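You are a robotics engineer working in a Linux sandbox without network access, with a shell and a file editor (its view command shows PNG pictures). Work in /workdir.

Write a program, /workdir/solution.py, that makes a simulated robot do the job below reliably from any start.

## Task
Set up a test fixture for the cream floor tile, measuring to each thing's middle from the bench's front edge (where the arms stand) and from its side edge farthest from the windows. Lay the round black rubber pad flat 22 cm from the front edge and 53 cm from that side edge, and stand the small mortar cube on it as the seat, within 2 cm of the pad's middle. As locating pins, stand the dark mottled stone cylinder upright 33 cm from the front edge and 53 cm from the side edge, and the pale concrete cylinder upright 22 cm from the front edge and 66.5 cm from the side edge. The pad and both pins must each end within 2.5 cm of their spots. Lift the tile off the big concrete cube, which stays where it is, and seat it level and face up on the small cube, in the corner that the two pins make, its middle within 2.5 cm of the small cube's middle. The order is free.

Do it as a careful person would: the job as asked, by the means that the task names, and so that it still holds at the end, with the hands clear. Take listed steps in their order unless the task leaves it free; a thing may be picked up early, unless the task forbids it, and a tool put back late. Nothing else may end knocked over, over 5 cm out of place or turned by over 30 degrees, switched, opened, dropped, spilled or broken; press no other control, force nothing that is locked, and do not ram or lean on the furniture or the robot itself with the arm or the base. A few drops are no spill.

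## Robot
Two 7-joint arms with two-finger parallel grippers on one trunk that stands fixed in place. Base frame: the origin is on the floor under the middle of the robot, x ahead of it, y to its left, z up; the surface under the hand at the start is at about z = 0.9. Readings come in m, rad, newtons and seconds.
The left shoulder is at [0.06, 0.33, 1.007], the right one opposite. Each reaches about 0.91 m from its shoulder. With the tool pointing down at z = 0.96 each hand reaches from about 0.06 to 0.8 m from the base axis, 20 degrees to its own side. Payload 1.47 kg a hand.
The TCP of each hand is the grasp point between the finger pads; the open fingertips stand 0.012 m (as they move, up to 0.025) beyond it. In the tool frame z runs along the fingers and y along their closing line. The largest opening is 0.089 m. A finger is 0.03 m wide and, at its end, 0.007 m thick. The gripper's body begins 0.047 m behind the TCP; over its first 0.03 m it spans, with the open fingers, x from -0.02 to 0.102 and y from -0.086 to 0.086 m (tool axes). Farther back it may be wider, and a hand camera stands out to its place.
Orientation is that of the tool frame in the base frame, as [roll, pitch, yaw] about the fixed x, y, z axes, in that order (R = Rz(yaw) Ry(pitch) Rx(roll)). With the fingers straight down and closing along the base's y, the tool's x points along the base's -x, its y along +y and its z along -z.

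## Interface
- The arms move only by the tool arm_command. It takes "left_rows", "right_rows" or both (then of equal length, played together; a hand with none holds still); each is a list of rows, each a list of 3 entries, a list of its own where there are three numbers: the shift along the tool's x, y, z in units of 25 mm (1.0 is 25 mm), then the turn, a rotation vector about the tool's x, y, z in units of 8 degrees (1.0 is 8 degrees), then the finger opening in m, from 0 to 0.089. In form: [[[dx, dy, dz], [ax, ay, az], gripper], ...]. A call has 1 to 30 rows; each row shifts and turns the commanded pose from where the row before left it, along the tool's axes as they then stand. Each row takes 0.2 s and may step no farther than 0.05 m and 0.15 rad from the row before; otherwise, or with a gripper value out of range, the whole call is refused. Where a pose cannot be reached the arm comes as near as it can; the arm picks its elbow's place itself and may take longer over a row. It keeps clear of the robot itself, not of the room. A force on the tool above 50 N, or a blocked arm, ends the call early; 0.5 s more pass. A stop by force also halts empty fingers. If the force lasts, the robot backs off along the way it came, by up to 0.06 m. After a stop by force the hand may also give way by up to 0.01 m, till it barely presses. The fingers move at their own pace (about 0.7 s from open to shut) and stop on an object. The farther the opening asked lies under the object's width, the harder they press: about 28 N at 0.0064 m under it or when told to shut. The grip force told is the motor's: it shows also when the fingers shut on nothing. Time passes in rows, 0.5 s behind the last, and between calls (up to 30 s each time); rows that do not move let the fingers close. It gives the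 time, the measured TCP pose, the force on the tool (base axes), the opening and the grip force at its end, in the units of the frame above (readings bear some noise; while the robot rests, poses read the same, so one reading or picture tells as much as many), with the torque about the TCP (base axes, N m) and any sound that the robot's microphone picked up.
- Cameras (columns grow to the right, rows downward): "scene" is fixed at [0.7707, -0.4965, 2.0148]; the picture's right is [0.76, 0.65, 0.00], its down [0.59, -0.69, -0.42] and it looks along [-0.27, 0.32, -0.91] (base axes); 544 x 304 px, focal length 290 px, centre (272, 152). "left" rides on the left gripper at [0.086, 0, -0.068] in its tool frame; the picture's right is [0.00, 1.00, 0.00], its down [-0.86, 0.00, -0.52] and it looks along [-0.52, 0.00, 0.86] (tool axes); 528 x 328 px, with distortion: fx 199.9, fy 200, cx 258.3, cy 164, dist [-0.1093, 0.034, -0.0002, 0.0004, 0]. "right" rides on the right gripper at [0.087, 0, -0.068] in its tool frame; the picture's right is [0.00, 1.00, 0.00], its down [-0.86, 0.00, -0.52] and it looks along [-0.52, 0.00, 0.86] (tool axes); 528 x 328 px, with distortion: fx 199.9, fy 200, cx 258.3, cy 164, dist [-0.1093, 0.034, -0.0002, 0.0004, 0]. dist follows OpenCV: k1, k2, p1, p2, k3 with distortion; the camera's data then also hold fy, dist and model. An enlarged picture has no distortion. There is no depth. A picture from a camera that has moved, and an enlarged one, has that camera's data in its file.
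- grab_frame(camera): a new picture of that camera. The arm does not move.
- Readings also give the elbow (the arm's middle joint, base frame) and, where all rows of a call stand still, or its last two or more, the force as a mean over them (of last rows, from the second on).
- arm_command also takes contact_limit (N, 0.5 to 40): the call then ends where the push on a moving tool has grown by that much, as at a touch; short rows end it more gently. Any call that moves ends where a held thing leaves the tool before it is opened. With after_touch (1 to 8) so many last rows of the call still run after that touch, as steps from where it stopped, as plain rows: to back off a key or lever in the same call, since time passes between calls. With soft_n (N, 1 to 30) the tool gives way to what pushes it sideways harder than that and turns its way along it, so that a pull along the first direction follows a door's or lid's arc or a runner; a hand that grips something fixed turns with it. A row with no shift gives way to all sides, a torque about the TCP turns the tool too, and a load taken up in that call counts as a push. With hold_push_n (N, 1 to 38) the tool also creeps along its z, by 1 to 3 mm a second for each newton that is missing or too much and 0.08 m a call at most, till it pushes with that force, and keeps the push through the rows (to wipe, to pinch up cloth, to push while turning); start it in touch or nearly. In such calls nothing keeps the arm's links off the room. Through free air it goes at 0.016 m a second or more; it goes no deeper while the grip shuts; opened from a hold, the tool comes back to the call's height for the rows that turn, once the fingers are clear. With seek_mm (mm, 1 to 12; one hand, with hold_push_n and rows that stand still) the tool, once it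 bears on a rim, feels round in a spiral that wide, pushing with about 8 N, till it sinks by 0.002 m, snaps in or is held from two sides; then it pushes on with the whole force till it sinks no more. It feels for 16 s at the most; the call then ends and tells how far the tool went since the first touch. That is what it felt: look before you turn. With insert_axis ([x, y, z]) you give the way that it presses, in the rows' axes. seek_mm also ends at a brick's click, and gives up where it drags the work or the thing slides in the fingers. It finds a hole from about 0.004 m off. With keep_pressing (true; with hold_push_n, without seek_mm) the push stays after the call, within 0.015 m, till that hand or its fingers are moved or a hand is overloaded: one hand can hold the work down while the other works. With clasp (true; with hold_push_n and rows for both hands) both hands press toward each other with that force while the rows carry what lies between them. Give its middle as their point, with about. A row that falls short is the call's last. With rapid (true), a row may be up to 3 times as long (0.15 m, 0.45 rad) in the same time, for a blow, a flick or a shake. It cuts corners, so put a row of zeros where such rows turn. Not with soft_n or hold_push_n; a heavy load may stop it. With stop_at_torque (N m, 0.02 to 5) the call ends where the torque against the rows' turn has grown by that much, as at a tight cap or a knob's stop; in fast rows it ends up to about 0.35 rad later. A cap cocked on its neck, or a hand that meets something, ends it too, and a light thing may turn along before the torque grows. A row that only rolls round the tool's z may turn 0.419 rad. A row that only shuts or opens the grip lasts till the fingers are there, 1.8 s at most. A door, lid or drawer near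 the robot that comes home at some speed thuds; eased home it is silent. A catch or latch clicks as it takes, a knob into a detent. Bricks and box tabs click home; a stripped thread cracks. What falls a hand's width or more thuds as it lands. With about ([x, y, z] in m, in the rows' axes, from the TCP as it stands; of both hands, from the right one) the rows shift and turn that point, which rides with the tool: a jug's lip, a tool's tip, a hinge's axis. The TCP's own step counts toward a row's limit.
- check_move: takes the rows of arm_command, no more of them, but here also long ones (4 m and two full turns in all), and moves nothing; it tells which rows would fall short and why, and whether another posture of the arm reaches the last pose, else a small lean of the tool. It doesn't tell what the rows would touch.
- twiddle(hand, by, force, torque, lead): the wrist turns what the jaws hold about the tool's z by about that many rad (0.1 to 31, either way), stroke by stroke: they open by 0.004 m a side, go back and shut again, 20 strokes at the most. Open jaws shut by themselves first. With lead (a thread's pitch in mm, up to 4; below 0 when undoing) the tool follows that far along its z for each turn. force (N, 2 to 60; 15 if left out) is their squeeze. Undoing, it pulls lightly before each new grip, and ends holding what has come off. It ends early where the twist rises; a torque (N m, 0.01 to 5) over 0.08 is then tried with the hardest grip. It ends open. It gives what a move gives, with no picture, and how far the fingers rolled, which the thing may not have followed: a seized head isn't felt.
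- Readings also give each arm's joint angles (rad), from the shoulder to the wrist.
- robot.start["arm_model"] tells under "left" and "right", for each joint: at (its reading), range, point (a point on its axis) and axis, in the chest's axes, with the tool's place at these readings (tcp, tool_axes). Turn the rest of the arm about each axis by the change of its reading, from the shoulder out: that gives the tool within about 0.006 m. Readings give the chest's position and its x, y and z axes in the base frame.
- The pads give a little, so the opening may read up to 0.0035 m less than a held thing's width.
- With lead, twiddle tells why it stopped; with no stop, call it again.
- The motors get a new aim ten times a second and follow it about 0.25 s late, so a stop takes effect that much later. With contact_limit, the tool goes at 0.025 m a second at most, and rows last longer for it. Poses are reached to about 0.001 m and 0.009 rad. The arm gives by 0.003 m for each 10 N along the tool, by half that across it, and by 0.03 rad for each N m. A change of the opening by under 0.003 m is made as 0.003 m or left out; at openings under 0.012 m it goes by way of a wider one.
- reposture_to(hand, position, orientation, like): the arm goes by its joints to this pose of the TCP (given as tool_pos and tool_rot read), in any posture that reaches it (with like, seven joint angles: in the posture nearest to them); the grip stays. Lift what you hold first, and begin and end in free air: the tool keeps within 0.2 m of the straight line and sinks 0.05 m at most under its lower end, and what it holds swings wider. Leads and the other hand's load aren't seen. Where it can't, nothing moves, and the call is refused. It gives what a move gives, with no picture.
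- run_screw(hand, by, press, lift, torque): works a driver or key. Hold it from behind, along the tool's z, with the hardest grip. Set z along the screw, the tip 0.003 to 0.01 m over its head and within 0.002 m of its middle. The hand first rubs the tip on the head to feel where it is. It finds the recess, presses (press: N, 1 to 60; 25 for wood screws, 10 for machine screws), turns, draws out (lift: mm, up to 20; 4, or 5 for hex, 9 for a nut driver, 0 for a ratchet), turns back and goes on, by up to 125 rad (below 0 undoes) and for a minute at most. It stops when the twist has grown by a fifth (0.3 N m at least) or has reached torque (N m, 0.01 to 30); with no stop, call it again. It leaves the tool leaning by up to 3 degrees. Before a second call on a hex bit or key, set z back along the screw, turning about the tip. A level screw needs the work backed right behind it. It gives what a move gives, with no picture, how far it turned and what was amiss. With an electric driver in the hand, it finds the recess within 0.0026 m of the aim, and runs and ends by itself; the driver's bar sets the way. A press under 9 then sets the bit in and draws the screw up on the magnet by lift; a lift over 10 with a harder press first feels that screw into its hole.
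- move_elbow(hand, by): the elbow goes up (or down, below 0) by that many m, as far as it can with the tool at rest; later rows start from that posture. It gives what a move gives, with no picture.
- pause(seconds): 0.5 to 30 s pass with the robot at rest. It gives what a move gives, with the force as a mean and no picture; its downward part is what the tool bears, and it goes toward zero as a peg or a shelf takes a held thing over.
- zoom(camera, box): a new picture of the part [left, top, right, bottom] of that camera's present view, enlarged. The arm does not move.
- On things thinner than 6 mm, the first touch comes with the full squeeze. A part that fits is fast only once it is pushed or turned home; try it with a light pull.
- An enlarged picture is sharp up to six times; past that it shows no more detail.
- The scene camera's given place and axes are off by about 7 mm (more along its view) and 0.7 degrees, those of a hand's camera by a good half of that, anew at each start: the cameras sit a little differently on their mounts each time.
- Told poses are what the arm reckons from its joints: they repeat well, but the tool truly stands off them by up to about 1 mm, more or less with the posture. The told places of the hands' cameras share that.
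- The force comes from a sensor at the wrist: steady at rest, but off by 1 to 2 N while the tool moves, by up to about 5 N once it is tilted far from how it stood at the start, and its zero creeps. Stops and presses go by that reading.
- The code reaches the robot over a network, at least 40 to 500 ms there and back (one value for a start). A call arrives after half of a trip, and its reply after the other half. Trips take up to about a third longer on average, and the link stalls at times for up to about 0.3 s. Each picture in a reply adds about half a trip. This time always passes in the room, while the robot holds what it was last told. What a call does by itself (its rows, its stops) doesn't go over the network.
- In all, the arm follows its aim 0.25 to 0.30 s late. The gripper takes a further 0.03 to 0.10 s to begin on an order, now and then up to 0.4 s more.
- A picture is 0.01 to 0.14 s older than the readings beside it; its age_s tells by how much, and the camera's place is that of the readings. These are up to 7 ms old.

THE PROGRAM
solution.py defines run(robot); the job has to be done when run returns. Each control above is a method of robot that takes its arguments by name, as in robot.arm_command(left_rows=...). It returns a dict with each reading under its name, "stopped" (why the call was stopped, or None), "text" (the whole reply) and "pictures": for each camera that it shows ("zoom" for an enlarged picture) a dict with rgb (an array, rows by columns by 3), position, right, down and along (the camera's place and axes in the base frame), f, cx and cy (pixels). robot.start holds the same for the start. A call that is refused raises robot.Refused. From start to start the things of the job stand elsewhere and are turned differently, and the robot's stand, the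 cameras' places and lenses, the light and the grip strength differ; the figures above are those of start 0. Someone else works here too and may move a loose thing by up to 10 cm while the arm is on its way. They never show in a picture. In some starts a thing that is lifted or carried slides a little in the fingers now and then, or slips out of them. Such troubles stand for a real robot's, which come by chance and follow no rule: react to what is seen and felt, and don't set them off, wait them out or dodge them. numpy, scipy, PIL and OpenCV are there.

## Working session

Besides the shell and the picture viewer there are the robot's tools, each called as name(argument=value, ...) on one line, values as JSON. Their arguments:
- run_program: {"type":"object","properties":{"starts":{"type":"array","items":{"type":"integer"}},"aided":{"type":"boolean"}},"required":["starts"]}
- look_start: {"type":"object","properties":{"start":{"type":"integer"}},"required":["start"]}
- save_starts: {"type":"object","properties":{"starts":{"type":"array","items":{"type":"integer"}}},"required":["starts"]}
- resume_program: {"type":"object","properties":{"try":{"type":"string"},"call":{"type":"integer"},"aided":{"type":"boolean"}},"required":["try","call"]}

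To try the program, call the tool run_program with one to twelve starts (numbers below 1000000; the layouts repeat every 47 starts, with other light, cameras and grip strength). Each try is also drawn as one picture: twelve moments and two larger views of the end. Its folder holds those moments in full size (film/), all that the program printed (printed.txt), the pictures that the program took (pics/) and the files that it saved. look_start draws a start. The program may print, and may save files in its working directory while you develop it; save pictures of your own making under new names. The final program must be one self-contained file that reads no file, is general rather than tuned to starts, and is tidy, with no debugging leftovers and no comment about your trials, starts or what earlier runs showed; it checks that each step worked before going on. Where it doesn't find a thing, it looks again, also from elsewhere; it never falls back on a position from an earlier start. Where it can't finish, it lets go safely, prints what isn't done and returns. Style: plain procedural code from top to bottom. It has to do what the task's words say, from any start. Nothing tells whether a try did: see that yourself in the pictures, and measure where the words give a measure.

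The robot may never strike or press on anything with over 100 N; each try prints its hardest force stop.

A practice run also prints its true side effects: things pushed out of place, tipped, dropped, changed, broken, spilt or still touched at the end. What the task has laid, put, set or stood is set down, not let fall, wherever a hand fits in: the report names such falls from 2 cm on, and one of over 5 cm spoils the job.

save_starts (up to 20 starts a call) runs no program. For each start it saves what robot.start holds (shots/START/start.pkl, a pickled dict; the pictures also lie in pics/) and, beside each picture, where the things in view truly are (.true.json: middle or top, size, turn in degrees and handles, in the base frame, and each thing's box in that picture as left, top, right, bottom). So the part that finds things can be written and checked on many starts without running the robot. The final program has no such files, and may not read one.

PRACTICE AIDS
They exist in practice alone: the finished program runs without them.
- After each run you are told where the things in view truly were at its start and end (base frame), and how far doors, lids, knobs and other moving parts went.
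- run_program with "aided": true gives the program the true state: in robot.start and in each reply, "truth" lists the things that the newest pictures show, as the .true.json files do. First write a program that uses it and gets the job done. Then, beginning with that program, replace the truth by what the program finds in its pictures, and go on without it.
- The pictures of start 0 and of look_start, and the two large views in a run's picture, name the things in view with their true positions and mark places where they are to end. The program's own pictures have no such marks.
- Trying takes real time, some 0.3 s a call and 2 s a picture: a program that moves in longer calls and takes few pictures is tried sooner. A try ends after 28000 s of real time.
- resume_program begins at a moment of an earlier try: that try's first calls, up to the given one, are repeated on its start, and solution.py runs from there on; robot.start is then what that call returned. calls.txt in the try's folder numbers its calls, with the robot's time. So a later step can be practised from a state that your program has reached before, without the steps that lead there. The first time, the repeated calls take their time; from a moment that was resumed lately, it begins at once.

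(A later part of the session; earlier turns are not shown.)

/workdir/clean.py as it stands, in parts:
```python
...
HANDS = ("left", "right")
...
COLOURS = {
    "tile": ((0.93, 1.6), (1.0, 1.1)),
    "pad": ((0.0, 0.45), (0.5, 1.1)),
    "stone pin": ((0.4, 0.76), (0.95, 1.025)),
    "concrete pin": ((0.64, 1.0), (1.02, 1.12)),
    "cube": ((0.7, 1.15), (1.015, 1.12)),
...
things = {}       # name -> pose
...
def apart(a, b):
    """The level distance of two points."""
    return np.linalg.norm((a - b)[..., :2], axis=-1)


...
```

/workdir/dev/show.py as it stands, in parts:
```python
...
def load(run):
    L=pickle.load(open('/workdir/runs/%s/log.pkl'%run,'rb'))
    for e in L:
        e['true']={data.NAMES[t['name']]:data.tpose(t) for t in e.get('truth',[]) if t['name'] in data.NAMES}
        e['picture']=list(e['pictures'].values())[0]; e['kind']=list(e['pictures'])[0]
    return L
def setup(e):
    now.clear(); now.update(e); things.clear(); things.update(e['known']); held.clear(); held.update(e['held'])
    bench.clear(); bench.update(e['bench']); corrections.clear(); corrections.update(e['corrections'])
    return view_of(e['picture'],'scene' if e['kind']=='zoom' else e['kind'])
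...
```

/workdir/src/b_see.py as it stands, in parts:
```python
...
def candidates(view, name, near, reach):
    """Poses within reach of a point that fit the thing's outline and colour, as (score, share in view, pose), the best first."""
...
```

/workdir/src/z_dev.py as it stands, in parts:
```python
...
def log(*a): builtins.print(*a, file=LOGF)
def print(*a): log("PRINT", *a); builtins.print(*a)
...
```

View /tmp/show.png

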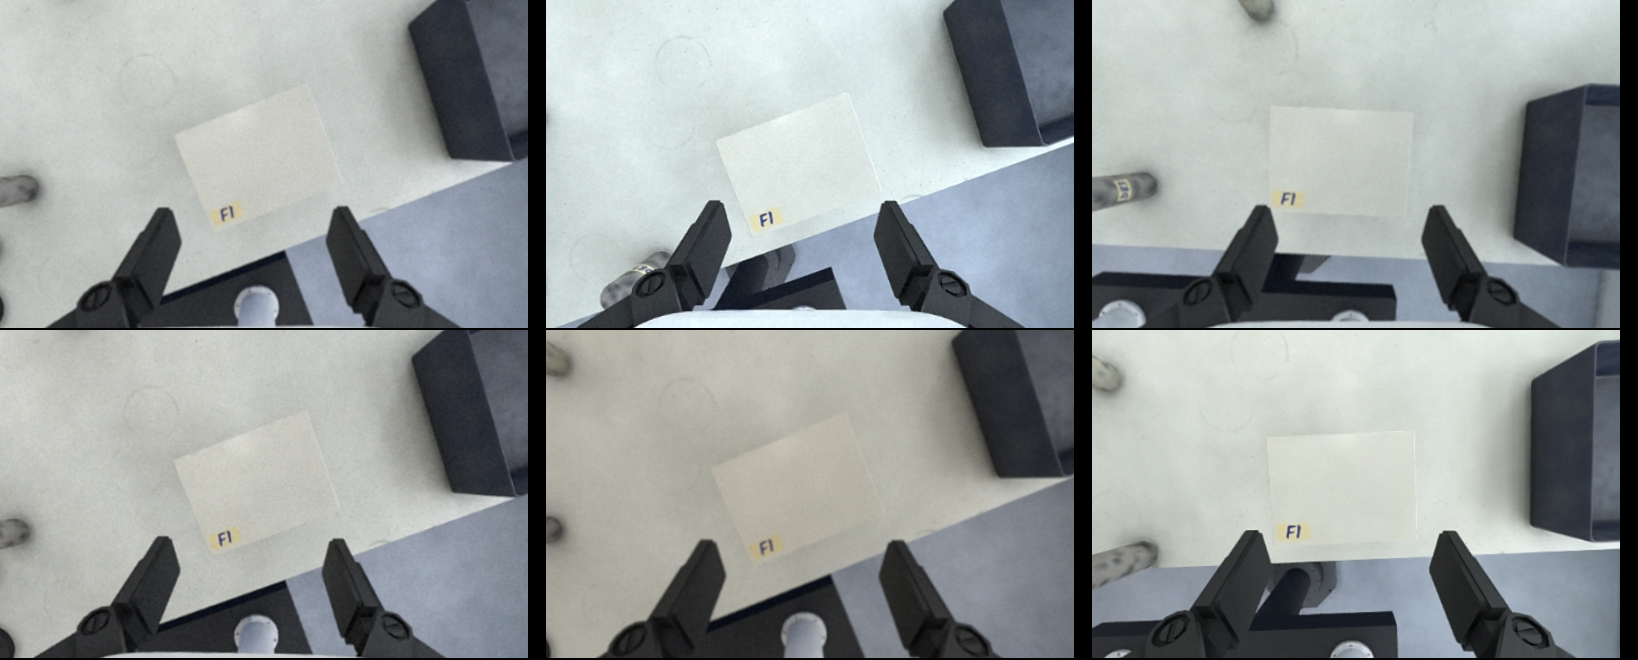

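```bash
cd /workdir; cat > /tmp/t5.py <<'EOF'
import sys,glob
sig=float(sys.argv[1]); sys.argv=['x']
exec(open('/workdir/dev/show.py').read().split("if __name__")[0])
import collections
def sharp_edges(rgb):
    channels = np.log(rgb + 20) @ np.float32([[1, 1, 1], [1, -1, 1], [1, 0, -2]])
    channels = np.dstack([cv2.GaussianBlur(channels[...,i], (0, 0), s) for i,s in enumerate((1.0,sig,sig))])
    slopes = cv2.Sobel(channels, -1, 1, 0) + 1j * cv2.Sobel(channels, -1, 0, 1)
    slopes /= np.median(np.abs(slopes), axis=(0, 1)) + 1e-3
    energy = (np.abs(slopes) ** 2).sum(2)
    edges = (slopes ** 2).sum(2) / (energy + cv2.GaussianBlur(energy, (0, 0), 4.0) + 4.0)
    return np.dstack([edges.real, edges.imag]).astype(np.float32)
out=[]; S=collections.defaultdict(list)
for d in sorted(glob.glob('/workdir/runs/01[12]_*')):
    run=d.split('/')[-1]; L=load(run)
    if run=='012_start11': continue
    for i,e in enumerate(L):
        if not (i==8 or i%7==3 and i>9): continue
        v=setup(e)
        for n in COLOURS:
            if n not in e['true'] or n in held or n not in things: continue
            if e['kind'] in HANDS and np.linalg.norm(things[n][0]-v['position'])>0.4: continue
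            c=candidates(v,n,things[n][0],0.04)
            if c and c[0][1]>0.7:
                err=1000*apart(c[0][2][0],e['true'][n][0])
                if i==8 and n=='tile': out.append('%.2f/%d'%(c[0][0],err))
                S[n,'hand' if e['kind'] in HANDS else 'scene'].append((c[0][0],err))
print(sig,' '.join(out))
for k,v in sorted(S.items()):
    v=np.array(v); print('  ',k,len(v),'score',np.percentile(v[:,0],[0,10,50]).round(2),'err',np.percentile(v[:,1],[50,90,100]).round(1))
EOF
export OMP_NUM_THREADS=1; (python3 /tmp/t5.py 1 > /tmp/a.txt & python3 /tmp/t5.py 2 > /tmp/b.txt; wait); python3 /tmp/t5.py 1.5 > /tmp/c.txt; cat /tmp/a.txt /tmp/c.txt /tmp/b.txt
```

```text
1.0 0.30/6 0.18/1 0.54/5 0.54/3 0.52/2 0.44/0 0.53/0 0.20/38 0.48/3 0.16/6
   ('concrete pin', 'hand') 10 score [0.35 0.43 0.52] err [1.9 5.6 8.4]
   ('concrete pin', 'scene') 29 score [0.4  0.44 0.51] err [1.9 3.3 4.3]
   ('cube', 'hand') 17 score [0.33 0.38 0.47] err [1.  2.6 4. ]
   ('cube', 'scene') 17 score [0.34 0.37 0.41] err [1.5 2.  2.7]
   ('pad', 'hand') 18 score [0.46 0.5  0.55] err [ 2.2  5.3 11.6]
   ('pad', 'scene') 20 score [0.44 0.62 0.74] err [1.1 3.1 3.8]
   ('stone pin', 'hand') 18 score [0.42 0.5  0.58] err [1.5 3.1 3.7]
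   ('stone pin', 'scene') 31 score [0.42 0.47 0.54] err [1.4 2.6 3.9]
   ('tile', 'hand') 10 score [0.16 0.18 0.46] err [ 4.   9.9 38.4]
   ('tile', 'scene') 36 score [0.42 0.44 0.55] err [1.3 2.3 5.2]
1.5 0.36/6 0.18/1 0.55/5 0.55/4 0.54/2 0.48/0 0.55/0 0.27/2 0.52/3 0.21/5
   ('concrete pin', 'hand') 10 score [0.36 0.44 0.53] err [1.8 3.5 8.4]
   ('concrete pin', 'scene') 29 score [0.42 0.47 0.52] err [2.  3.3 4.3]
   ('cube', 'hand') 17 score [0.33 0.41 0.48] err [1.  2.5 3.4]
   ('cube', 'scene') 17 score [0.32 0.38 0.42] err [1.3 2.  2.7]
   ('pad', 'hand') 18 score [0.46 0.5  0.56] err [ 2.2  5.2 11.6]
   ('pad', 'scene') 20 score [0.44 0.62 0.74] err [1.1 3.1 3.8]
   ('stone pin', 'hand') 18 score [0.42 0.51 0.59] err [1.5 2.9 3.7]
   ('stone pin', 'scene') 31 score [0.42 0.47 0.54] err [1.4 2.8 3.9]
   ('tile', 'hand') 10 score [0.18 0.2  0.5 ] err [3.5 5.9 6.9]
   ('tile', 'scene') 36 score [0.44 0.49 0.57] err [1.3 2.3 4.8]
2.0 0.40/6 0.25/4 0.57/5 0.56/3 0.55/2 0.52/1 0.57/0 0.34/2 0.54/4 0.30/2
   ('concrete pin', 'hand') 10 score [0.36 0.45 0.53] err [1.8 3.4 8.4]
   ('concrete pin', 'scene') 29 score [0.41 0.47 0.52] err [2.  3.4 4.3]
   ('cube', 'hand') 17 score [0.33 0.44 0.49] err [1.  2.5 3.4]
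   ('cube', 'scene') 17 score [0.3  0.38 0.42] err [1.4 2.1 2.7]
   ('pad', 'hand') 18 score [0.46 0.5  0.56] err [ 2.2  5.2 11.6]
   ('pad', 'scene') 20 score [0.44 0.62 0.73] err [1.1 3.1 3.8]
   ('stone pin', 'hand') 18 score [0.43 0.51 0.59] err [1.5 2.9 3.7]
   ('stone pin', 'scene') 31 score [0.42 0.47 0.54] err [1.4 2.8 3.9]
   ('tile', 'hand') 10 score [0.25 0.3  0.53] err [3.5 5.5 6.9]
   ('tile', 'scene') 36 score [0.46 0.52 0.57] err [1.3 2.3 3.9]
```

```bash
cd /workdir; ls; ls runs | tail -5; wc -l src/*.py; cat build.sh
```

```text
build.sh
clean.py
dev
old
pics
runs
shots
solution.py
src
start0
012_start2
012_start3
012_start7
012_start8
012_start9
  315 src/a_head.py
  287 src/b_see.py
  111 src/c_track.py
  193 src/d_plan.py
  282 src/e_act.py
   59 src/z_dev.py
 1247 total
cd /workdir; cat src/a_head.py src/b_see.py src/c_track.py src/d_plan.py src/e_act.py > clean.py
if [ "$1" = clean ]; then cp clean.py solution.py; else cat clean.py src/z_dev.py > solution.py; fi
```

```bash
cd /workdir; cat src/a_head.py src/b_see.py
```

```text
"""Sets up the tile's test fixture: rubber pad, mortar cube, two locating pins and the tile on its seat.

A pose is a pair (position, rotation matrix) in the base frame; many poses may be a pair of arrays.
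Lengths are in m, angles in rad and forces in N.
"""
import cv2
import numpy as np
from scipy.optimize import least_squares
from scipy.sparse import csr_matrix
from scipy.sparse.csgraph import dijkstra
from scipy.spatial import cKDTree
from scipy.spatial.transform import Rotation

BENCH_Z = 0.9
UP = np.array([0.0, 0.0, 1.0])
HANDS = ("left", "right")
SIDE = {"left": 1.0, "right": -1.0}

# Half sizes along each thing's own axes. The block is the big concrete cube.
HALF = {
    "pad": np.array([0.052, 0.052, 0.0064]),
    "cube": np.array([0.025, 0.025, 0.025]),
    "stone pin": np.array([0.027, 0.027, 0.05]),
    "concrete pin": np.array([0.027, 0.027, 0.05]),
    "tile": np.array([0.1, 0.075, 0.007]),
    "block": np.array([0.05, 0.05, 0.05]),
}
PINS = ("stone pin", "concrete pin")
ROUND = ("pad",) + PINS
SUPPORT = {"cube": "pad", "tile": "cube"}

# The colour of each thing's top against the bench's: ranges of brightness and of red over blue.
COLOURS = {
    "tile": ((0.93, 1.6), (1.0, 1.1)),
    "pad": ((0.0, 0.45), (0.5, 1.1)),
    "stone pin": ((0.4, 0.76), (0.95, 1.025)),
    "concrete pin": ((0.64, 1.0), (1.02, 1.12)),
    "cube": ((0.7, 1.15), (1.015, 1.12)),
}

# Distances from the bench's front edge and from its left edge; the windows are on the right.
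SPOTS = {"pad": (0.22, 0.53), "stone pin": (0.33, 0.53), "concrete pin": (0.22, 0.665)}

# The concrete pin comes last, since the hand that brings the tile passes over its spot.
ORDER = ("stone pin", "pad", "cube", "tile", "concrete pin")

YAWS = np.radians(np.arange(-120, 121, 15))  # where a hand's camera may point
PLAIN_POSTURE = [-0.9, -0.4, 0.0, 1.2, 0.0, 1.7, 0.0]
LEVEL_POSTURE = [0.7, 0.6, 0.1, 1.6, 2.3, 0.8, 2.0]  # of the left arm, with the hand level and the wrist high

OPEN = 0.089          # finger openings: to take a thing,
RELEASE = 0.072       # to leave it,
FORK = 0.06           # to push the pad,
SLOT = 0.028          # and round the tile's edge
LIFT = 0.018          # how high things are carried
MOVED = 0.013         # a shift that is more than a camera's error
PLAY = 0.006          # between the tile and each pin
FAINT_SCORE = 0.24    # how well an outline must fit to show that a thing is still there,
LEAST_SCORE = 0.3     # to show it in a new place,
SURE_SCORE = 0.38     # and to be beyond doubt

now = {}          # the robot's latest readings
bench = {}        # "corner": the front left corner, "heading": the direction away from the front edge
things = {}       # name -> pose
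held = {}         # name -> the hand, and the thing's position and rotation in the tool frame
corrections = {}  # camera -> shift and turn on its mount, in its own axes


class Trouble(Exception):
    """A step did not work."""


# ---------------------------------------------------------------- geometry

def turn(yaw):
    return Rotation.from_rotvec(np.multiply.outer(yaw, UP)).as_matrix()


def downward(yaw, lean=0.0):
    """Tool axes with the camera toward yaw and the fingers leaning from straight down toward yaw."""
    return turn(yaw) @ Rotation.from_euler("xy", [np.pi, -lean]).as_matrix()


def yaw_of(vector):
    return np.arctan2(vector[..., 1], vector[..., 0])


def wrap(angle, period=2 * np.pi):
    return (angle + period / 2) % period - period / 2


def apart(a, b):
    """The level distance of two points."""
    return np.linalg.norm((a - b)[..., :2], axis=-1)


def backed(pose, distance):
    """The pose drawn back along the fingers."""
    return pose[0] - distance * pose[1][..., 2], pose[1]


def raised(pose, height):
    return pose[0] + height * UP, pose[1]


def stacked(poses):
    return tuple(np.array(part) for part in zip(*poses))


def in_between(poses, step):
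    """Poses in even steps along straight lines through the given ones."""
    path = [poses[0]]
    for (p, r), (q, s) in zip(poses, poses[1:]):
        twist = Rotation.from_matrix(r.T @ s).as_rotvec()
        count = int(max(np.linalg.norm(q - p) / step, np.linalg.norm(twist) / 0.12)) + 1
        parts = np.arange(1, count + 1)[:, None] / count
        path += zip(p + parts * (q - p), r @ Rotation.from_rotvec(parts * twist).as_matrix())
    return path


def grid(reach, step, level=True):
    """Offsets up to reach, in a level disc or in a ball."""
    count = round(reach / step)
    line = np.arange(-count, count + 1) * step
    offsets = np.stack(np.meshgrid(line, line, [0.0] if level else line), -1).reshape(-1, 3)
    return offsets[np.linalg.norm(offsets, axis=1) < (count + 0.5) * step]


def on_bench(from_front, from_side, height=0.0):
    return bench["corner"] + turn(bench["heading"]) @ [from_front, -from_side, height]


def bench_distances(points):
    """How far points lie from the front edge and from the side edge."""
    return ((points - bench["corner"]) @ turn(bench["heading"]))[..., :2] * [1, -1]


def distance_to(name, points, pose=None):
    """The distance of points from a thing's surface, below 0 inside it."""
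    centre, rotation = pose or things[name]
    local = np.abs((points - centre) @ rotation)
    if name in ROUND:
        beyond = np.stack([np.hypot(local[..., 0], local[..., 1]), local[..., 2]], -1) - HALF[name][1:]
    else:
        beyond = local - HALF[name]
    return np.linalg.norm(np.maximum(beyond, 0), axis=-1) + np.minimum(beyond.max(-1), 0)


def resting(name, places):
    """The thing's middle at these places: on its support if that is there, else on the bench (the tile: on the block)."""
    floor = np.full(places.shape[:-1], BENCH_Z + (2 * HALF["block"][2] if name == "tile" else 0))
    support = SUPPORT.get(name)
    if support in things:
        middle = things[support][0]
        floor = np.where(apart(places, middle) < HALF[support][0] + 0.005, middle[2] + HALF[support][2], floor)
    return places * [1, 1, 0] + np.multiply.outer(floor + HALF[name][2], UP)


def rests_on(name, support):
    above = things[name][0] - things[support][0]
    return apart(above, 0) < HALF[support][0] + 0.005 and abs(above[2] - HALF[name][2] - HALF[support][2]) < 0.005


# ---------------------------------------------------------------- the arms' shape and reach

def tool(hand):
    return np.array(now[hand + "_tool_pos"]), Rotation.from_euler("xyz", now[hand + "_tool_rot"]).as_matrix()


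def shoulder(hand):
    return np.array(now["chest position"]) + now["arm_model"][hand]["point"][0]


def fingertip(opening):
    """How far the fingertips stand beyond the TCP."""
    return np.sqrt(0.055 ** 2 - (opening / 2 - 0.009) ** 2) - 0.030


def hand_balls(opening):
    """Balls (x, y, z, radius in the tool frame) that fill the hand."""
    tip, inner = fingertip(opening), opening / 2
    balls = [(0.086, 0, -0.072, 0.02), (0.06, 0, -0.1, 0.012), (-0.045, 0, -0.085, 0.02), (-0.045, 0, -0.11, 0.02)]
    balls += [(0, 0, z, 0.041) for z in (-0.14, -0.175, -0.21, -0.247)]
    for side in (-1, 1):
        balls += [(x, side * (inner + 0.005), tip - back, 0.006) for x in (-0.01, 0.01) for back in (0.006, 0.02)]
        balls += [(0, side * (inner + 0.012), tip - 0.038, 0.015), (0, side * (inner + 0.026), tip - 0.061, 0.017),
                  (0, side * (inner / 2 + 0.03), tip / 2 - 0.076, 0.017),
                  (0, side * 0.018, -0.067, 0.02), (0, side * 0.018, -0.105, 0.035)]
    return np.array(balls)


def wrist_centres(hand, poses):
    """Where the wrist's joints meet: 0.247 m behind the TCP and 0.076 m off the tool's axis, toward the shoulder."""
    behind, axes = backed(poses, 0.247)[0], poses[1][..., 2]
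    inward = shoulder(hand) - behind
    inward -= (inward * axes).sum(-1, keepdims=True) * axes
    return behind + 0.076 * inward / np.linalg.norm(inward, axis=-1, keepdims=True)


def spare_reach(hand, poses):
    """For each pose, how far the arm is from being stretched or folded."""
    span = np.linalg.norm(wrist_centres(hand, poses) - shoulder(hand), axis=-1)
    return np.minimum(0.648 - span, span - 0.25)


def spare_twist(hand, places, yaws, lean):
    """How much farther the hand could turn its camera toward the shoulder."""
    return 1.9 - 0.8 * lean - np.abs(wrap(yaws - yaw_of(places - shoulder(hand))))


def hand_gaps(hand, poses, opening, skip):
    """For each pose, the least gap that hand and forearm leave to the bench and to the things."""
    balls = hand_balls(opening)
    centres = poses[0][:, None] + balls[:, :3] @ poses[1].transpose(0, 2, 1)
    gaps = (centres[..., 2] - balls[:, 3] - BENCH_Z).min(1) + 0.012

    wrists = wrist_centres(hand, poses)
    inward = shoulder(hand) - wrists
    span = np.linalg.norm(inward, axis=1, keepdims=True)
    inward /= span
    across = np.cross(inward, UP)
    across /= np.linalg.norm(across, axis=1, keepdims=True)
    bend = np.arccos(np.clip((span ** 2 + 0.351 ** 2 - 0.298 ** 2) / (2 * 0.351 * span), -1, 1))
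    forearm = np.cos(bend) * inward + np.sin(bend) * np.cross(across, inward)
    arm = [wrists + offset * across for offset in (-0.05, 0, 0.05)]
    arm += [wrists + length * forearm for length in (0.06, 0.12, 0.18, 0.24, 0.3, 0.35)]
    centres = np.concatenate([centres, np.stack(arm, 1)], 1)
    radii = np.r_[balls[:, 3], [0.043] * 3, [0.033] * 4, [0.052] * 2]
    for name in set(things) - set(skip):
        gaps = np.minimum(gaps, (distance_to(name, centres) - radii).min(1))
    return gaps


def standing_gaps(name, places, skip=()):
    """For each place, the least gap that the thing, standing there, leaves to the others and to the bench's edges."""
    radius = HALF[name][0] * (1 if name in ROUND else np.sqrt(2))
    heights = BENCH_Z + (np.array([0.005]) if name == "pad" else np.array([0.005, 0.04, 0.07, 0.105]))
    columns = places[:, None] * [1, 1, 0] + np.outer(heights, UP)
    gaps = bench_distances(places).min(1)
    for other in set(things) - {name, *skip}:
        gaps = np.minimum(gaps, distance_to(other, columns).min(1) - radius)
    return gaps


# ---------------------------------------------------------------- moving

def note(reply):
    """Keeps a reply's readings, and lets a held thing follow the hand."""
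    now.update(reply)
    for name, (hand, offset, rotation) in held.items():
        position, axes = tool(hand)
        things[name] = position + axes @ offset, axes @ rotation
    return reply


def move(robot, hand, poses, opening, step=0.035, **options):
    """Moves the hand in straight lines through the poses. Gives the reason if it was stopped."""
    path = in_between([tool(hand), *poses], step)
    rows = [[(r.T @ (q - p) / 0.025).tolist(), (Rotation.from_matrix(r.T @ s).as_rotvec(degrees=True) / 8).tolist(), opening]
            for (p, r), (q, s) in zip(path, path[1:])]
    for first in range(0, len(rows), 30):
        if note(robot.arm_command(**{hand + "_rows": rows[first:first + 30]}, **options))["stopped"]:
            break
    return now["stopped"]


def set_fingers(robot, hand, opening):
    note(robot.arm_command(**{hand + "_rows": [[[0, 0, 0], [0, 0, 0], opening]] * 3}))


def downward_force(robot, hand, seconds=0.5):
    return -note(robot.pause(seconds=seconds))[hand + "_mean force"][2]


def reposture(robot, hand, pose, like):
    """Takes the arm by its joints to the pose, in the posture nearest to the given one. Tells whether there was a way."""
    try:
        note(robot.reposture_to(hand=hand, position=pose[0].tolist(), like=like,
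                                orientation=Rotation.from_matrix(pose[1]).as_euler("xyz").tolist()))
    except robot.Refused:
        return False
    return True


def rise(robot, hand, height):
    """Takes the hand up to that height, drawing it in where the arm would not reach."""
    position, rotation = tool(hand)
    if position[2] < height - 0.01:
        goal = np.r_[position[:2], height]
        while spare_reach(hand, (goal, rotation)) < 0.005 and apart(goal, shoulder(hand)) > 0.55:
            goal[:2] += 0.02 * (shoulder(hand) - goal)[:2]
        move(robot, hand, [(goal, rotation)], min(now[hand + "_opening"], OPEN))


def park(robot, hand):
    """Takes the empty hand up and out to its own side, with the arm in its plain posture."""
    pose = np.array([0.28, SIDE[hand] * 0.6, BENCH_Z + 0.35]), downward(SIDE[hand] * 0.6)
    if np.linalg.norm(tool(hand)[0] - pose[0]) > 0.02:
        rise(robot, hand, BENCH_Z + 0.27)
        if not any(reposture(robot, hand, pose, PLAIN_POSTURE) for _ in range(3)):
            move(robot, hand, [pose], min(now[hand + "_opening"], OPEN))


def travel(robot, hand, pose, opening=OPEN):
    """Takes the empty hand over everything to the pose, with the other hand out of the way."""
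    park(robot, HANDS[hand == "left"])
    way = [pose]
    swing = Rotation.from_matrix(tool(hand)[1].T @ pose[1]).magnitude()
    if apart(tool(hand)[0], pose[0]) > 0.03 or swing > 0.3:
        if swing > 1.2:
            park(robot, hand)
        rise(robot, hand, BENCH_Z + 0.19)
        way.insert(0, raised(pose, max(BENCH_Z + 0.19 - pose[0][2], 0)))
    if move(robot, hand, way, opening):
        raise Trouble("the %s hand was stopped on its way" % hand)


# ---------------------------------------------------------------- pictures

def corrected(view, correction):
    return dict(view, position=view["position"] + view["axes"] @ correction[:3],
                axes=view["axes"] @ Rotation.from_rotvec(correction[3:]).as_matrix())


def camera_of(picture, camera):
    """Where the camera stood for this picture, and its lens."""
    view = {key: picture[key] for key in ("position", "f", "cx", "cy")}
    view["axes"] = np.column_stack([picture["right"], picture["down"], picture["along"]])
    return corrected(view, corrections.get(camera, np.zeros(6)))


def project(view, points):
    """Pixel columns, rows and depths of points."""
    local = (points - view["position"]) @ view["axes"]
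    depth = np.maximum(local[..., 2], 0.02)
    return view["cx"] + view["f"] * local[..., 0] / depth, view["cy"] + view["f"] * local[..., 1] / depth, depth


def sample(image, columns, rows):
    """The image's values at a table of places; 0 outside it."""
    return cv2.remap(image, columns.astype(np.float32), rows.astype(np.float32), cv2.INTER_LINEAR)


def sharp_edges(rgb):
    """For each pixel, how clearly an edge in brightness or hue stands out, as a vector at twice its normal's angle."""
    channels = cv2.GaussianBlur(np.log(rgb + 20) @ np.float32([[1, 1, 1], [1, -1, 1], [1, 0, -2]]), (0, 0), 1.0)
    slopes = cv2.Sobel(channels, -1, 1, 0) + 1j * cv2.Sobel(channels, -1, 0, 1)
    slopes /= np.median(np.abs(slopes), axis=(0, 1)) + 1e-3
    energy = (np.abs(slopes) ** 2).sum(2)
    edges = (slopes ** 2).sum(2) / (energy + cv2.GaussianBlur(energy, (0, 0), 4.0) + 4.0)
    return np.dstack([edges.real, edges.imag]).astype(np.float32)


def robot_balls():
    """Balls (x, y, z, radius in the base frame) that cover both hands and arms."""
    balls = []
    for hand in HANDS:
        pose = tool(hand)
        balls += [(*(pose[0] + pose[1] @ ball[:3]), ball[3]) for ball in hand_balls(now[hand + "_opening"])]
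        joints = [backed(pose, 0.247)[0], wrist_centres(hand, pose), now[hand + "_elbow"], shoulder(hand)]
        balls += [(*centre, 0.05) for a, b in zip(joints, joints[1:]) for centre in np.linspace(a, b, 9)]
    return np.array(balls)


def view_of(picture, camera):
    """A picture made ready for measuring: the camera's data, the colours without distortion and the edges."""
    rgb = picture["rgb"].astype(np.float32)
    if "dist" in picture:
        lens, plain = (np.array([[picture["f"], 0, picture["cx"]], [0, picture[f], picture["cy"]], [0, 0, 1]])
                       for f in ("fy", "f"))
        rgb = cv2.undistort(rgb, lens, np.array(picture["dist"]), None, plain)
    return dict(camera_of(picture, camera), rgb=rgb, edges=sharp_edges(rgb), robot=robot_balls())


def take_view(robot, camera):
    return view_of(note(robot.grab_frame(camera=camera))["pictures"][camera], camera)


def take_close_up(robot, point):
    """The scene camera's enlarged view of the surroundings of a point."""
    whole = robot.start["pictures"]["scene"]
    column, row, depth = project(camera_of(whole, "scene"), point)
    size = np.array(whole["rgb"].shape[1::-1])
    half = size * min(0.19 * whole["f"] / depth / size[1], 0.5)
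    middle = np.clip([column, row], half, size - half)
    box = np.r_[middle - half, middle + half].round().astype(int).tolist()
    return view_of(note(robot.zoom(camera="scene", box=box))["pictures"]["zoom"], "scene")


# ---------------------------------------------------------------- matching outlines

def edge_pieces(half, is_round, length):
    """A box's or cylinder's edges in short pieces: middle, span, the normals of the two faces, and whether it is sharp."""
    if is_round:
        corners = turn(np.linspace(0, 2 * np.pi, 24, endpoint=False))[:, :, 0] * half
    else:
        corners = np.array([(1, 1, 0), (-1, 1, 0), (-1, -1, 0), (1, -1, 0)]) * half
    sides = np.roll(corners, -1, 0) - corners
    normals = np.cross(sides, UP) / np.linalg.norm(sides, axis=1, keepdims=True)
    up, pieces = half[2] * UP, []
    for i, (corner, side, normal) in enumerate(zip(corners, sides, normals)):
        for start, span, other, sharp in ((corner + up, side, UP, True), (corner - up, side, -UP, True),
                                          (corner - up, 2 * up, normals[i - 1], not is_round)):
            count = int(np.linalg.norm(span) / length) + 1
            pieces += [(start + (k + 0.5) / count * span, span / count, normal, other, sharp) for k in range(count)]
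    return pieces


def outline(name):
    return stacked(edge_pieces(HALF[name], name in ROUND, 0.3 * HALF[name].max()))


def depth_map(view, skip=None):
    """For each pixel, the depth of the robot or of a known thing that covers it."""
    depths = np.full(view["rgb"].shape[:2], 9, np.float32)
    balls = sorted(zip(*project(view, view["robot"][:, :3]), view["robot"][:, 3]), key=lambda ball: -ball[2])
    for column, row, depth, radius in balls:
        if depth > 2 * radius:
            cv2.circle(depths, (int(column), int(row)), int(1.15 * view["f"] * radius / depth) + 2, depth - radius, -1)
    for name in set(things) - {skip}:
        columns, rows, reaches = project(view, things[name][0] + outline(name)[0] @ things[name][1].T)
        if reaches.min() > 0.02:
            covered = cv2.fillConvexPoly(np.zeros(depths.shape, np.uint8), cv2.convexHull(np.int32(np.c_[columns, rows])), 1)
            rows, columns = np.nonzero(cv2.dilate(covered, np.ones((5, 5))))
            rays = np.c_[columns - view["cx"], rows - view["cy"], np.full(len(rows), view["f"])] @ view["axes"].T / view["f"]
            lengths, depth = np.linalg.norm(rays, axis=1), np.full(len(rows), reaches.min())
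            for _ in range(8):
                gaps = distance_to(name, view["position"] + depth[:, None] * rays) - 4 * depth / view["f"]
                depth = np.minimum(depth + np.maximum(gaps, 0) / lengths, reaches.max())
            depths[rows, columns] = np.minimum(depths[rows, columns], depth)
    return depths


def edge_scores(view, depths, model, centres, rotation):
    """For each centre, how well the model's visible edges lie on the picture's, and the share of them that is in view."""
    middles, spans, first, second = [np.float32(part @ rotation.T) for part in model[:4]]
    to_camera, axes = np.float32(view["position"] - centres), np.float32(view["axes"])
    facing = [to_camera @ normals.T > (middles * normals).sum(1) for normals in (first, second)]
    shown = (facing[0] != facing[1]) | (facing[0] & model[4])
    used = shown.any(0) | ~shown.any()
    x, y, depth = [middles[used] @ axis - (to_camera @ axis)[:, None] for axis in axes.T]
    depth = np.maximum(depth, 0.02)
    x, y = x / depth, y / depth
    dx, dy, dz = (spans[used] @ axes).T
    dx, dy = dx - x * dz, dy - y * dz
    length = np.hypot(dx, dy) + 1e-9
    columns, rows = view["cx"] + view["f"] * x, view["cy"] + view["f"] * y
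    edges = sample(view["edges"], columns, rows)
    agreement = (edges[..., 0] * (dy * dy - dx * dx) - edges[..., 1] * 2 * dx * dy) / length ** 2
    weights = shown[:, used] * length / depth
    weights = weights / (weights.sum(1, keepdims=True) + 1e-9) * (sample(depths, columns, rows) > depth - 0.012)
    share = weights.sum(1)
    return (weights * agreement).sum(1) / (0.25 + 0.75 * share), share


def best_poses(view, depths, model, centres, rotations, count=1):
    """The best-scoring poses that lie apart from each other, as (score, share in view, centre, rotation)."""
    batches = np.array_split(centres, len(centres) // 4000 + 1)
    results = np.array([np.hstack([edge_scores(view, depths, model, batch, rotation) for batch in batches])
                        for rotation in rotations])
    scores, best = results[:, 0].max(0), []
    while len(best) < count and scores.max() > -1:
        place = scores.argmax()
        way = results[:, 0, place].argmax()
        best.append((*results[way, :, place], centres[place], rotations[way]))
        scores[apart(centres, centres[place]) < 0.018] = -1
    return best


def weaker_sides(view, depths, model, centre, rotation):
    """The score of a box's sides in view without the best two. It tells a tile from the bench's corner."""
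    sides = [edge_scores(view, depths, [part[model[2] @ normal > 0.9] for part in model], centre[None], rotation)
             for normal in np.unique(model[2], axis=0)]
    scores = sorted(score[0] for score, share in sides if share[0] > 0.5) or [0.0]
    return np.mean(scores[:max(len(scores) - 2, 1)])


def softened(view, pixels):
    return dict(view, edges=cv2.GaussianBlur(view["edges"], (0, 0), pixels))


def colours_at(view, depths, points):
    """The colours of those points that nothing known hides."""
    columns, rows, depth = project(view, points[None])
    return sample(view["rgb"], columns, rows)[sample(depths, columns, rows) > depth - 0.012]


def has_its_colour(view, depths, name, centre, rotation):
    points = outline(name)[0] @ rotation.T
    rim = points[points[:, 2] > points[:, 2].max() - 0.004]
    top = colours_at(view, depths, centre + np.vstack([rim * [part, part, 1] for part in (0.5, 0.65, 0.78, 0.88)]))
    around = np.r_[centre[:2], BENCH_Z] + grid(HALF[name][0] + 0.13, 0.01)
    ground = colours_at(view, depths, around[(bench_distances(around).min(1) > 0) & (apart(around, centre) > HALF[name][0] + 0.04)])
    if min(len(top), len(ground)) < 10:
        return False
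    brightness = np.median(top.mean(1)) / np.median(ground.mean(1))
    warmth = np.median(top[:, 0] / (top[:, 2] + 1e-3)) / np.median(ground[:, 0] / (ground[:, 2] + 1e-3))
    (darkest, brightest), (coolest, warmest) = COLOURS[name]
    washed_out = np.median(top.max(1)) > 250
    return darkest <= brightness <= brightest and (washed_out or coolest <= warmth <= warmest)


def has_stayed(name, centre):
    return name in things and apart(centre, things[name][0]) < MOVED


def candidates(view, name, near, reach):
    """Poses within reach of a point that fit the thing's outline and colour, as (score, share in view, pose), the best first."""
    depths, model = depth_map(view, name), outline(name)
    pixel = np.linalg.norm(near - view["position"]) / view["f"]
    step = np.clip(3 * pixel, 0.003, 0.005)
    centres = near + grid(reach, step)
    if name not in held:
        centres = resting(name, centres[bench_distances(centres).min(1) > -0.01])
    for other in set(things) - {name}:
        centres = centres[distance_to(other, centres) > HALF[name].min() - 0.008]
    columns, rows, _ = project(view, centres)
    centres = centres[(columns > 0) & (columns < depths.shape[1]) & (rows > 0) & (rows < depths.shape[0])]
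    if not len(centres):
        return []
    swing = step / HALF[name][0]
    yaws = [0.0] if name in ROUND else np.arange(0, np.pi if name == "tile" else np.pi / 2, swing)
    seeds = [best[2:] for best in best_poses(softened(view, 0.67 * step / pixel), depths, model, centres, turn(yaws), 10)]
    found = []
    for centre, rotation in seeds + ([things[name]] if name in things else []):
        for part in (1 / 2, 1 / 6, 1 / 18):
            rotations = [rotation] if name in ROUND else turn(np.arange(-2, 3) * part * swing) @ rotation
            score, share, centre, rotation = best_poses(view, depths, model, centre + part * grid(3 * step, step), rotations)[0]
        if name == "tile":
            score = (score + weaker_sides(view, depths, model, centre, rotation)) / 2
        if share > 0.4 and (has_stayed(name, centre) or has_its_colour(view, depths, name, centre, rotation)):
            found.append((score, share, (centre, rotation)))
    return sorted(found, key=lambda entry: -entry[0] * (1.15 if has_stayed(name, entry[2][0]) else 1))


def locate(view, name, near, reach, plainly=False):
    """The thing's pose, if the view shows it within reach of a point; with plainly, only a clear and full sight counts."""
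    for score, share, pose in candidates(view, name, near, reach)[:1]:
        least = SURE_SCORE if plainly else FAINT_SCORE if has_stayed(name, pose[0]) else LEAST_SCORE
        if score > least and (share > 0.7 or not plainly):
            return pose
    return None


# ---------------------------------------------------------------- calibrating the cameras

def misfits(correction, view, seen, true, doubts):
    """How far the corrected camera sees the true points off the seen ones, and how unlikely the correction is."""
    columns, rows, depths = project(view, seen)
    off = np.array(project(corrected(view, correction), true)[:2]) - [columns, rows]
    return np.r_[(off * depths / view["f"] / doubts).ravel(), correction / np.repeat([0.005, 0.007], 3)]


def calibrate(camera, view, seen, true, doubts):
    """Finds how the camera sits on its mount from where points seem to be and where they are."""
    corrections[camera] = least_squares(misfits, np.zeros(6), x_scale=0.005, loss="soft_l1", f_scale=2,
                                        args=(view, np.array(seen), np.array(true), np.array(doubts))).x


def calibrate_hand(view, hand):
    """Calibrates a hand's camera on its own open fingertips. Gives the view as corrected."""
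    tips = np.array([[0, -0.0479, 0], [0, 0.0479, 0]])
    model = stacked([(middle + tip, *rest) for tip in tips
                     for middle, *rest in edge_pieces(np.array([0.015, 0.0035, 0.012]), False, 0.003) if middle[2] > -0.011])
    depths = np.full(view["rgb"].shape[:2], 9, np.float32)
    centre, rotation = tool(hand)
    for reach, step, blur in ((0.02, 0.0012, 2.0), (0.0024, 0.0004, 0.5), (0.0006, 0.0001, 0.5)):
        rolls = Rotation.from_rotvec(np.outer(np.arange(-2, 3) * 6 * step, view["axes"][:, 2])).as_matrix()
        score, _, centre, rotation = best_poses(softened(view, blur), depths, model,
                                                centre + grid(reach, step, level=False), rolls @ rotation)[0]
    if score < LEAST_SCORE:
        return view
    calibrate(hand, view, centre + tips @ rotation.T, tool(hand)[0] + tips @ tool(hand)[1].T, 0.0002)
    return corrected(view, corrections[hand])


# ---------------------------------------------------------------- the bench's edges

def measure_bench(view):
    """Fits the front and left edges as two square lines where the bench's colour ends. Tells whether both were seen."""
    depths = depth_map(view)
    colour = np.median(colours_at(view, depths, np.array([0.62, 0.25, BENCH_Z]) + grid(0.12, 0.01)), axis=0)
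    ratios = cv2.GaussianBlur(view["rgb"], (0, 0), 1.0) / np.float32(colour) + 0.01
    blueness = np.log(ratios[..., 2] / ratios[..., 0])
    likeness = np.clip(1.5 - blueness / 0.08, 0, 1) * np.clip((ratios.mean(2) - 0.45) / 0.3, 0, 1)
    across, along = np.arange(0.1, 1.0, 0.001), np.arange(-0.2, 0.9, 0.005)
    best = None
    for heading in np.radians(np.arange(-10, 10.1, 0.2)):
        forward, left, _ = turn(heading).T
        edges = []
        for outward, direction, sign in ((forward, left, -1), (left, forward, 1)):
            points = across[:, None, None] * outward + along[:, None] * direction + BENCH_Z * UP
            columns, rows, depth = project(view, points)
            level = np.where(sample(depths, columns, rows) > 8.9, sample(likeness, columns, rows), np.nan)
            lengths = 0.005 * np.nansum(sign * (level[:-4] - level[4:]), axis=1)
            edges.append((lengths.max(), across[lengths.argmax() + 2] * outward))
        lengths, offsets = zip(*edges)
        if best is None or sum(lengths) > sum(best[0]):
            best = lengths, sum(offsets) + BENCH_Z * UP, heading
    if min(best[0]) > 0.08:
        bench.update(corner=best[1], heading=best[2])
    return min(best[0]) > 0.08
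```

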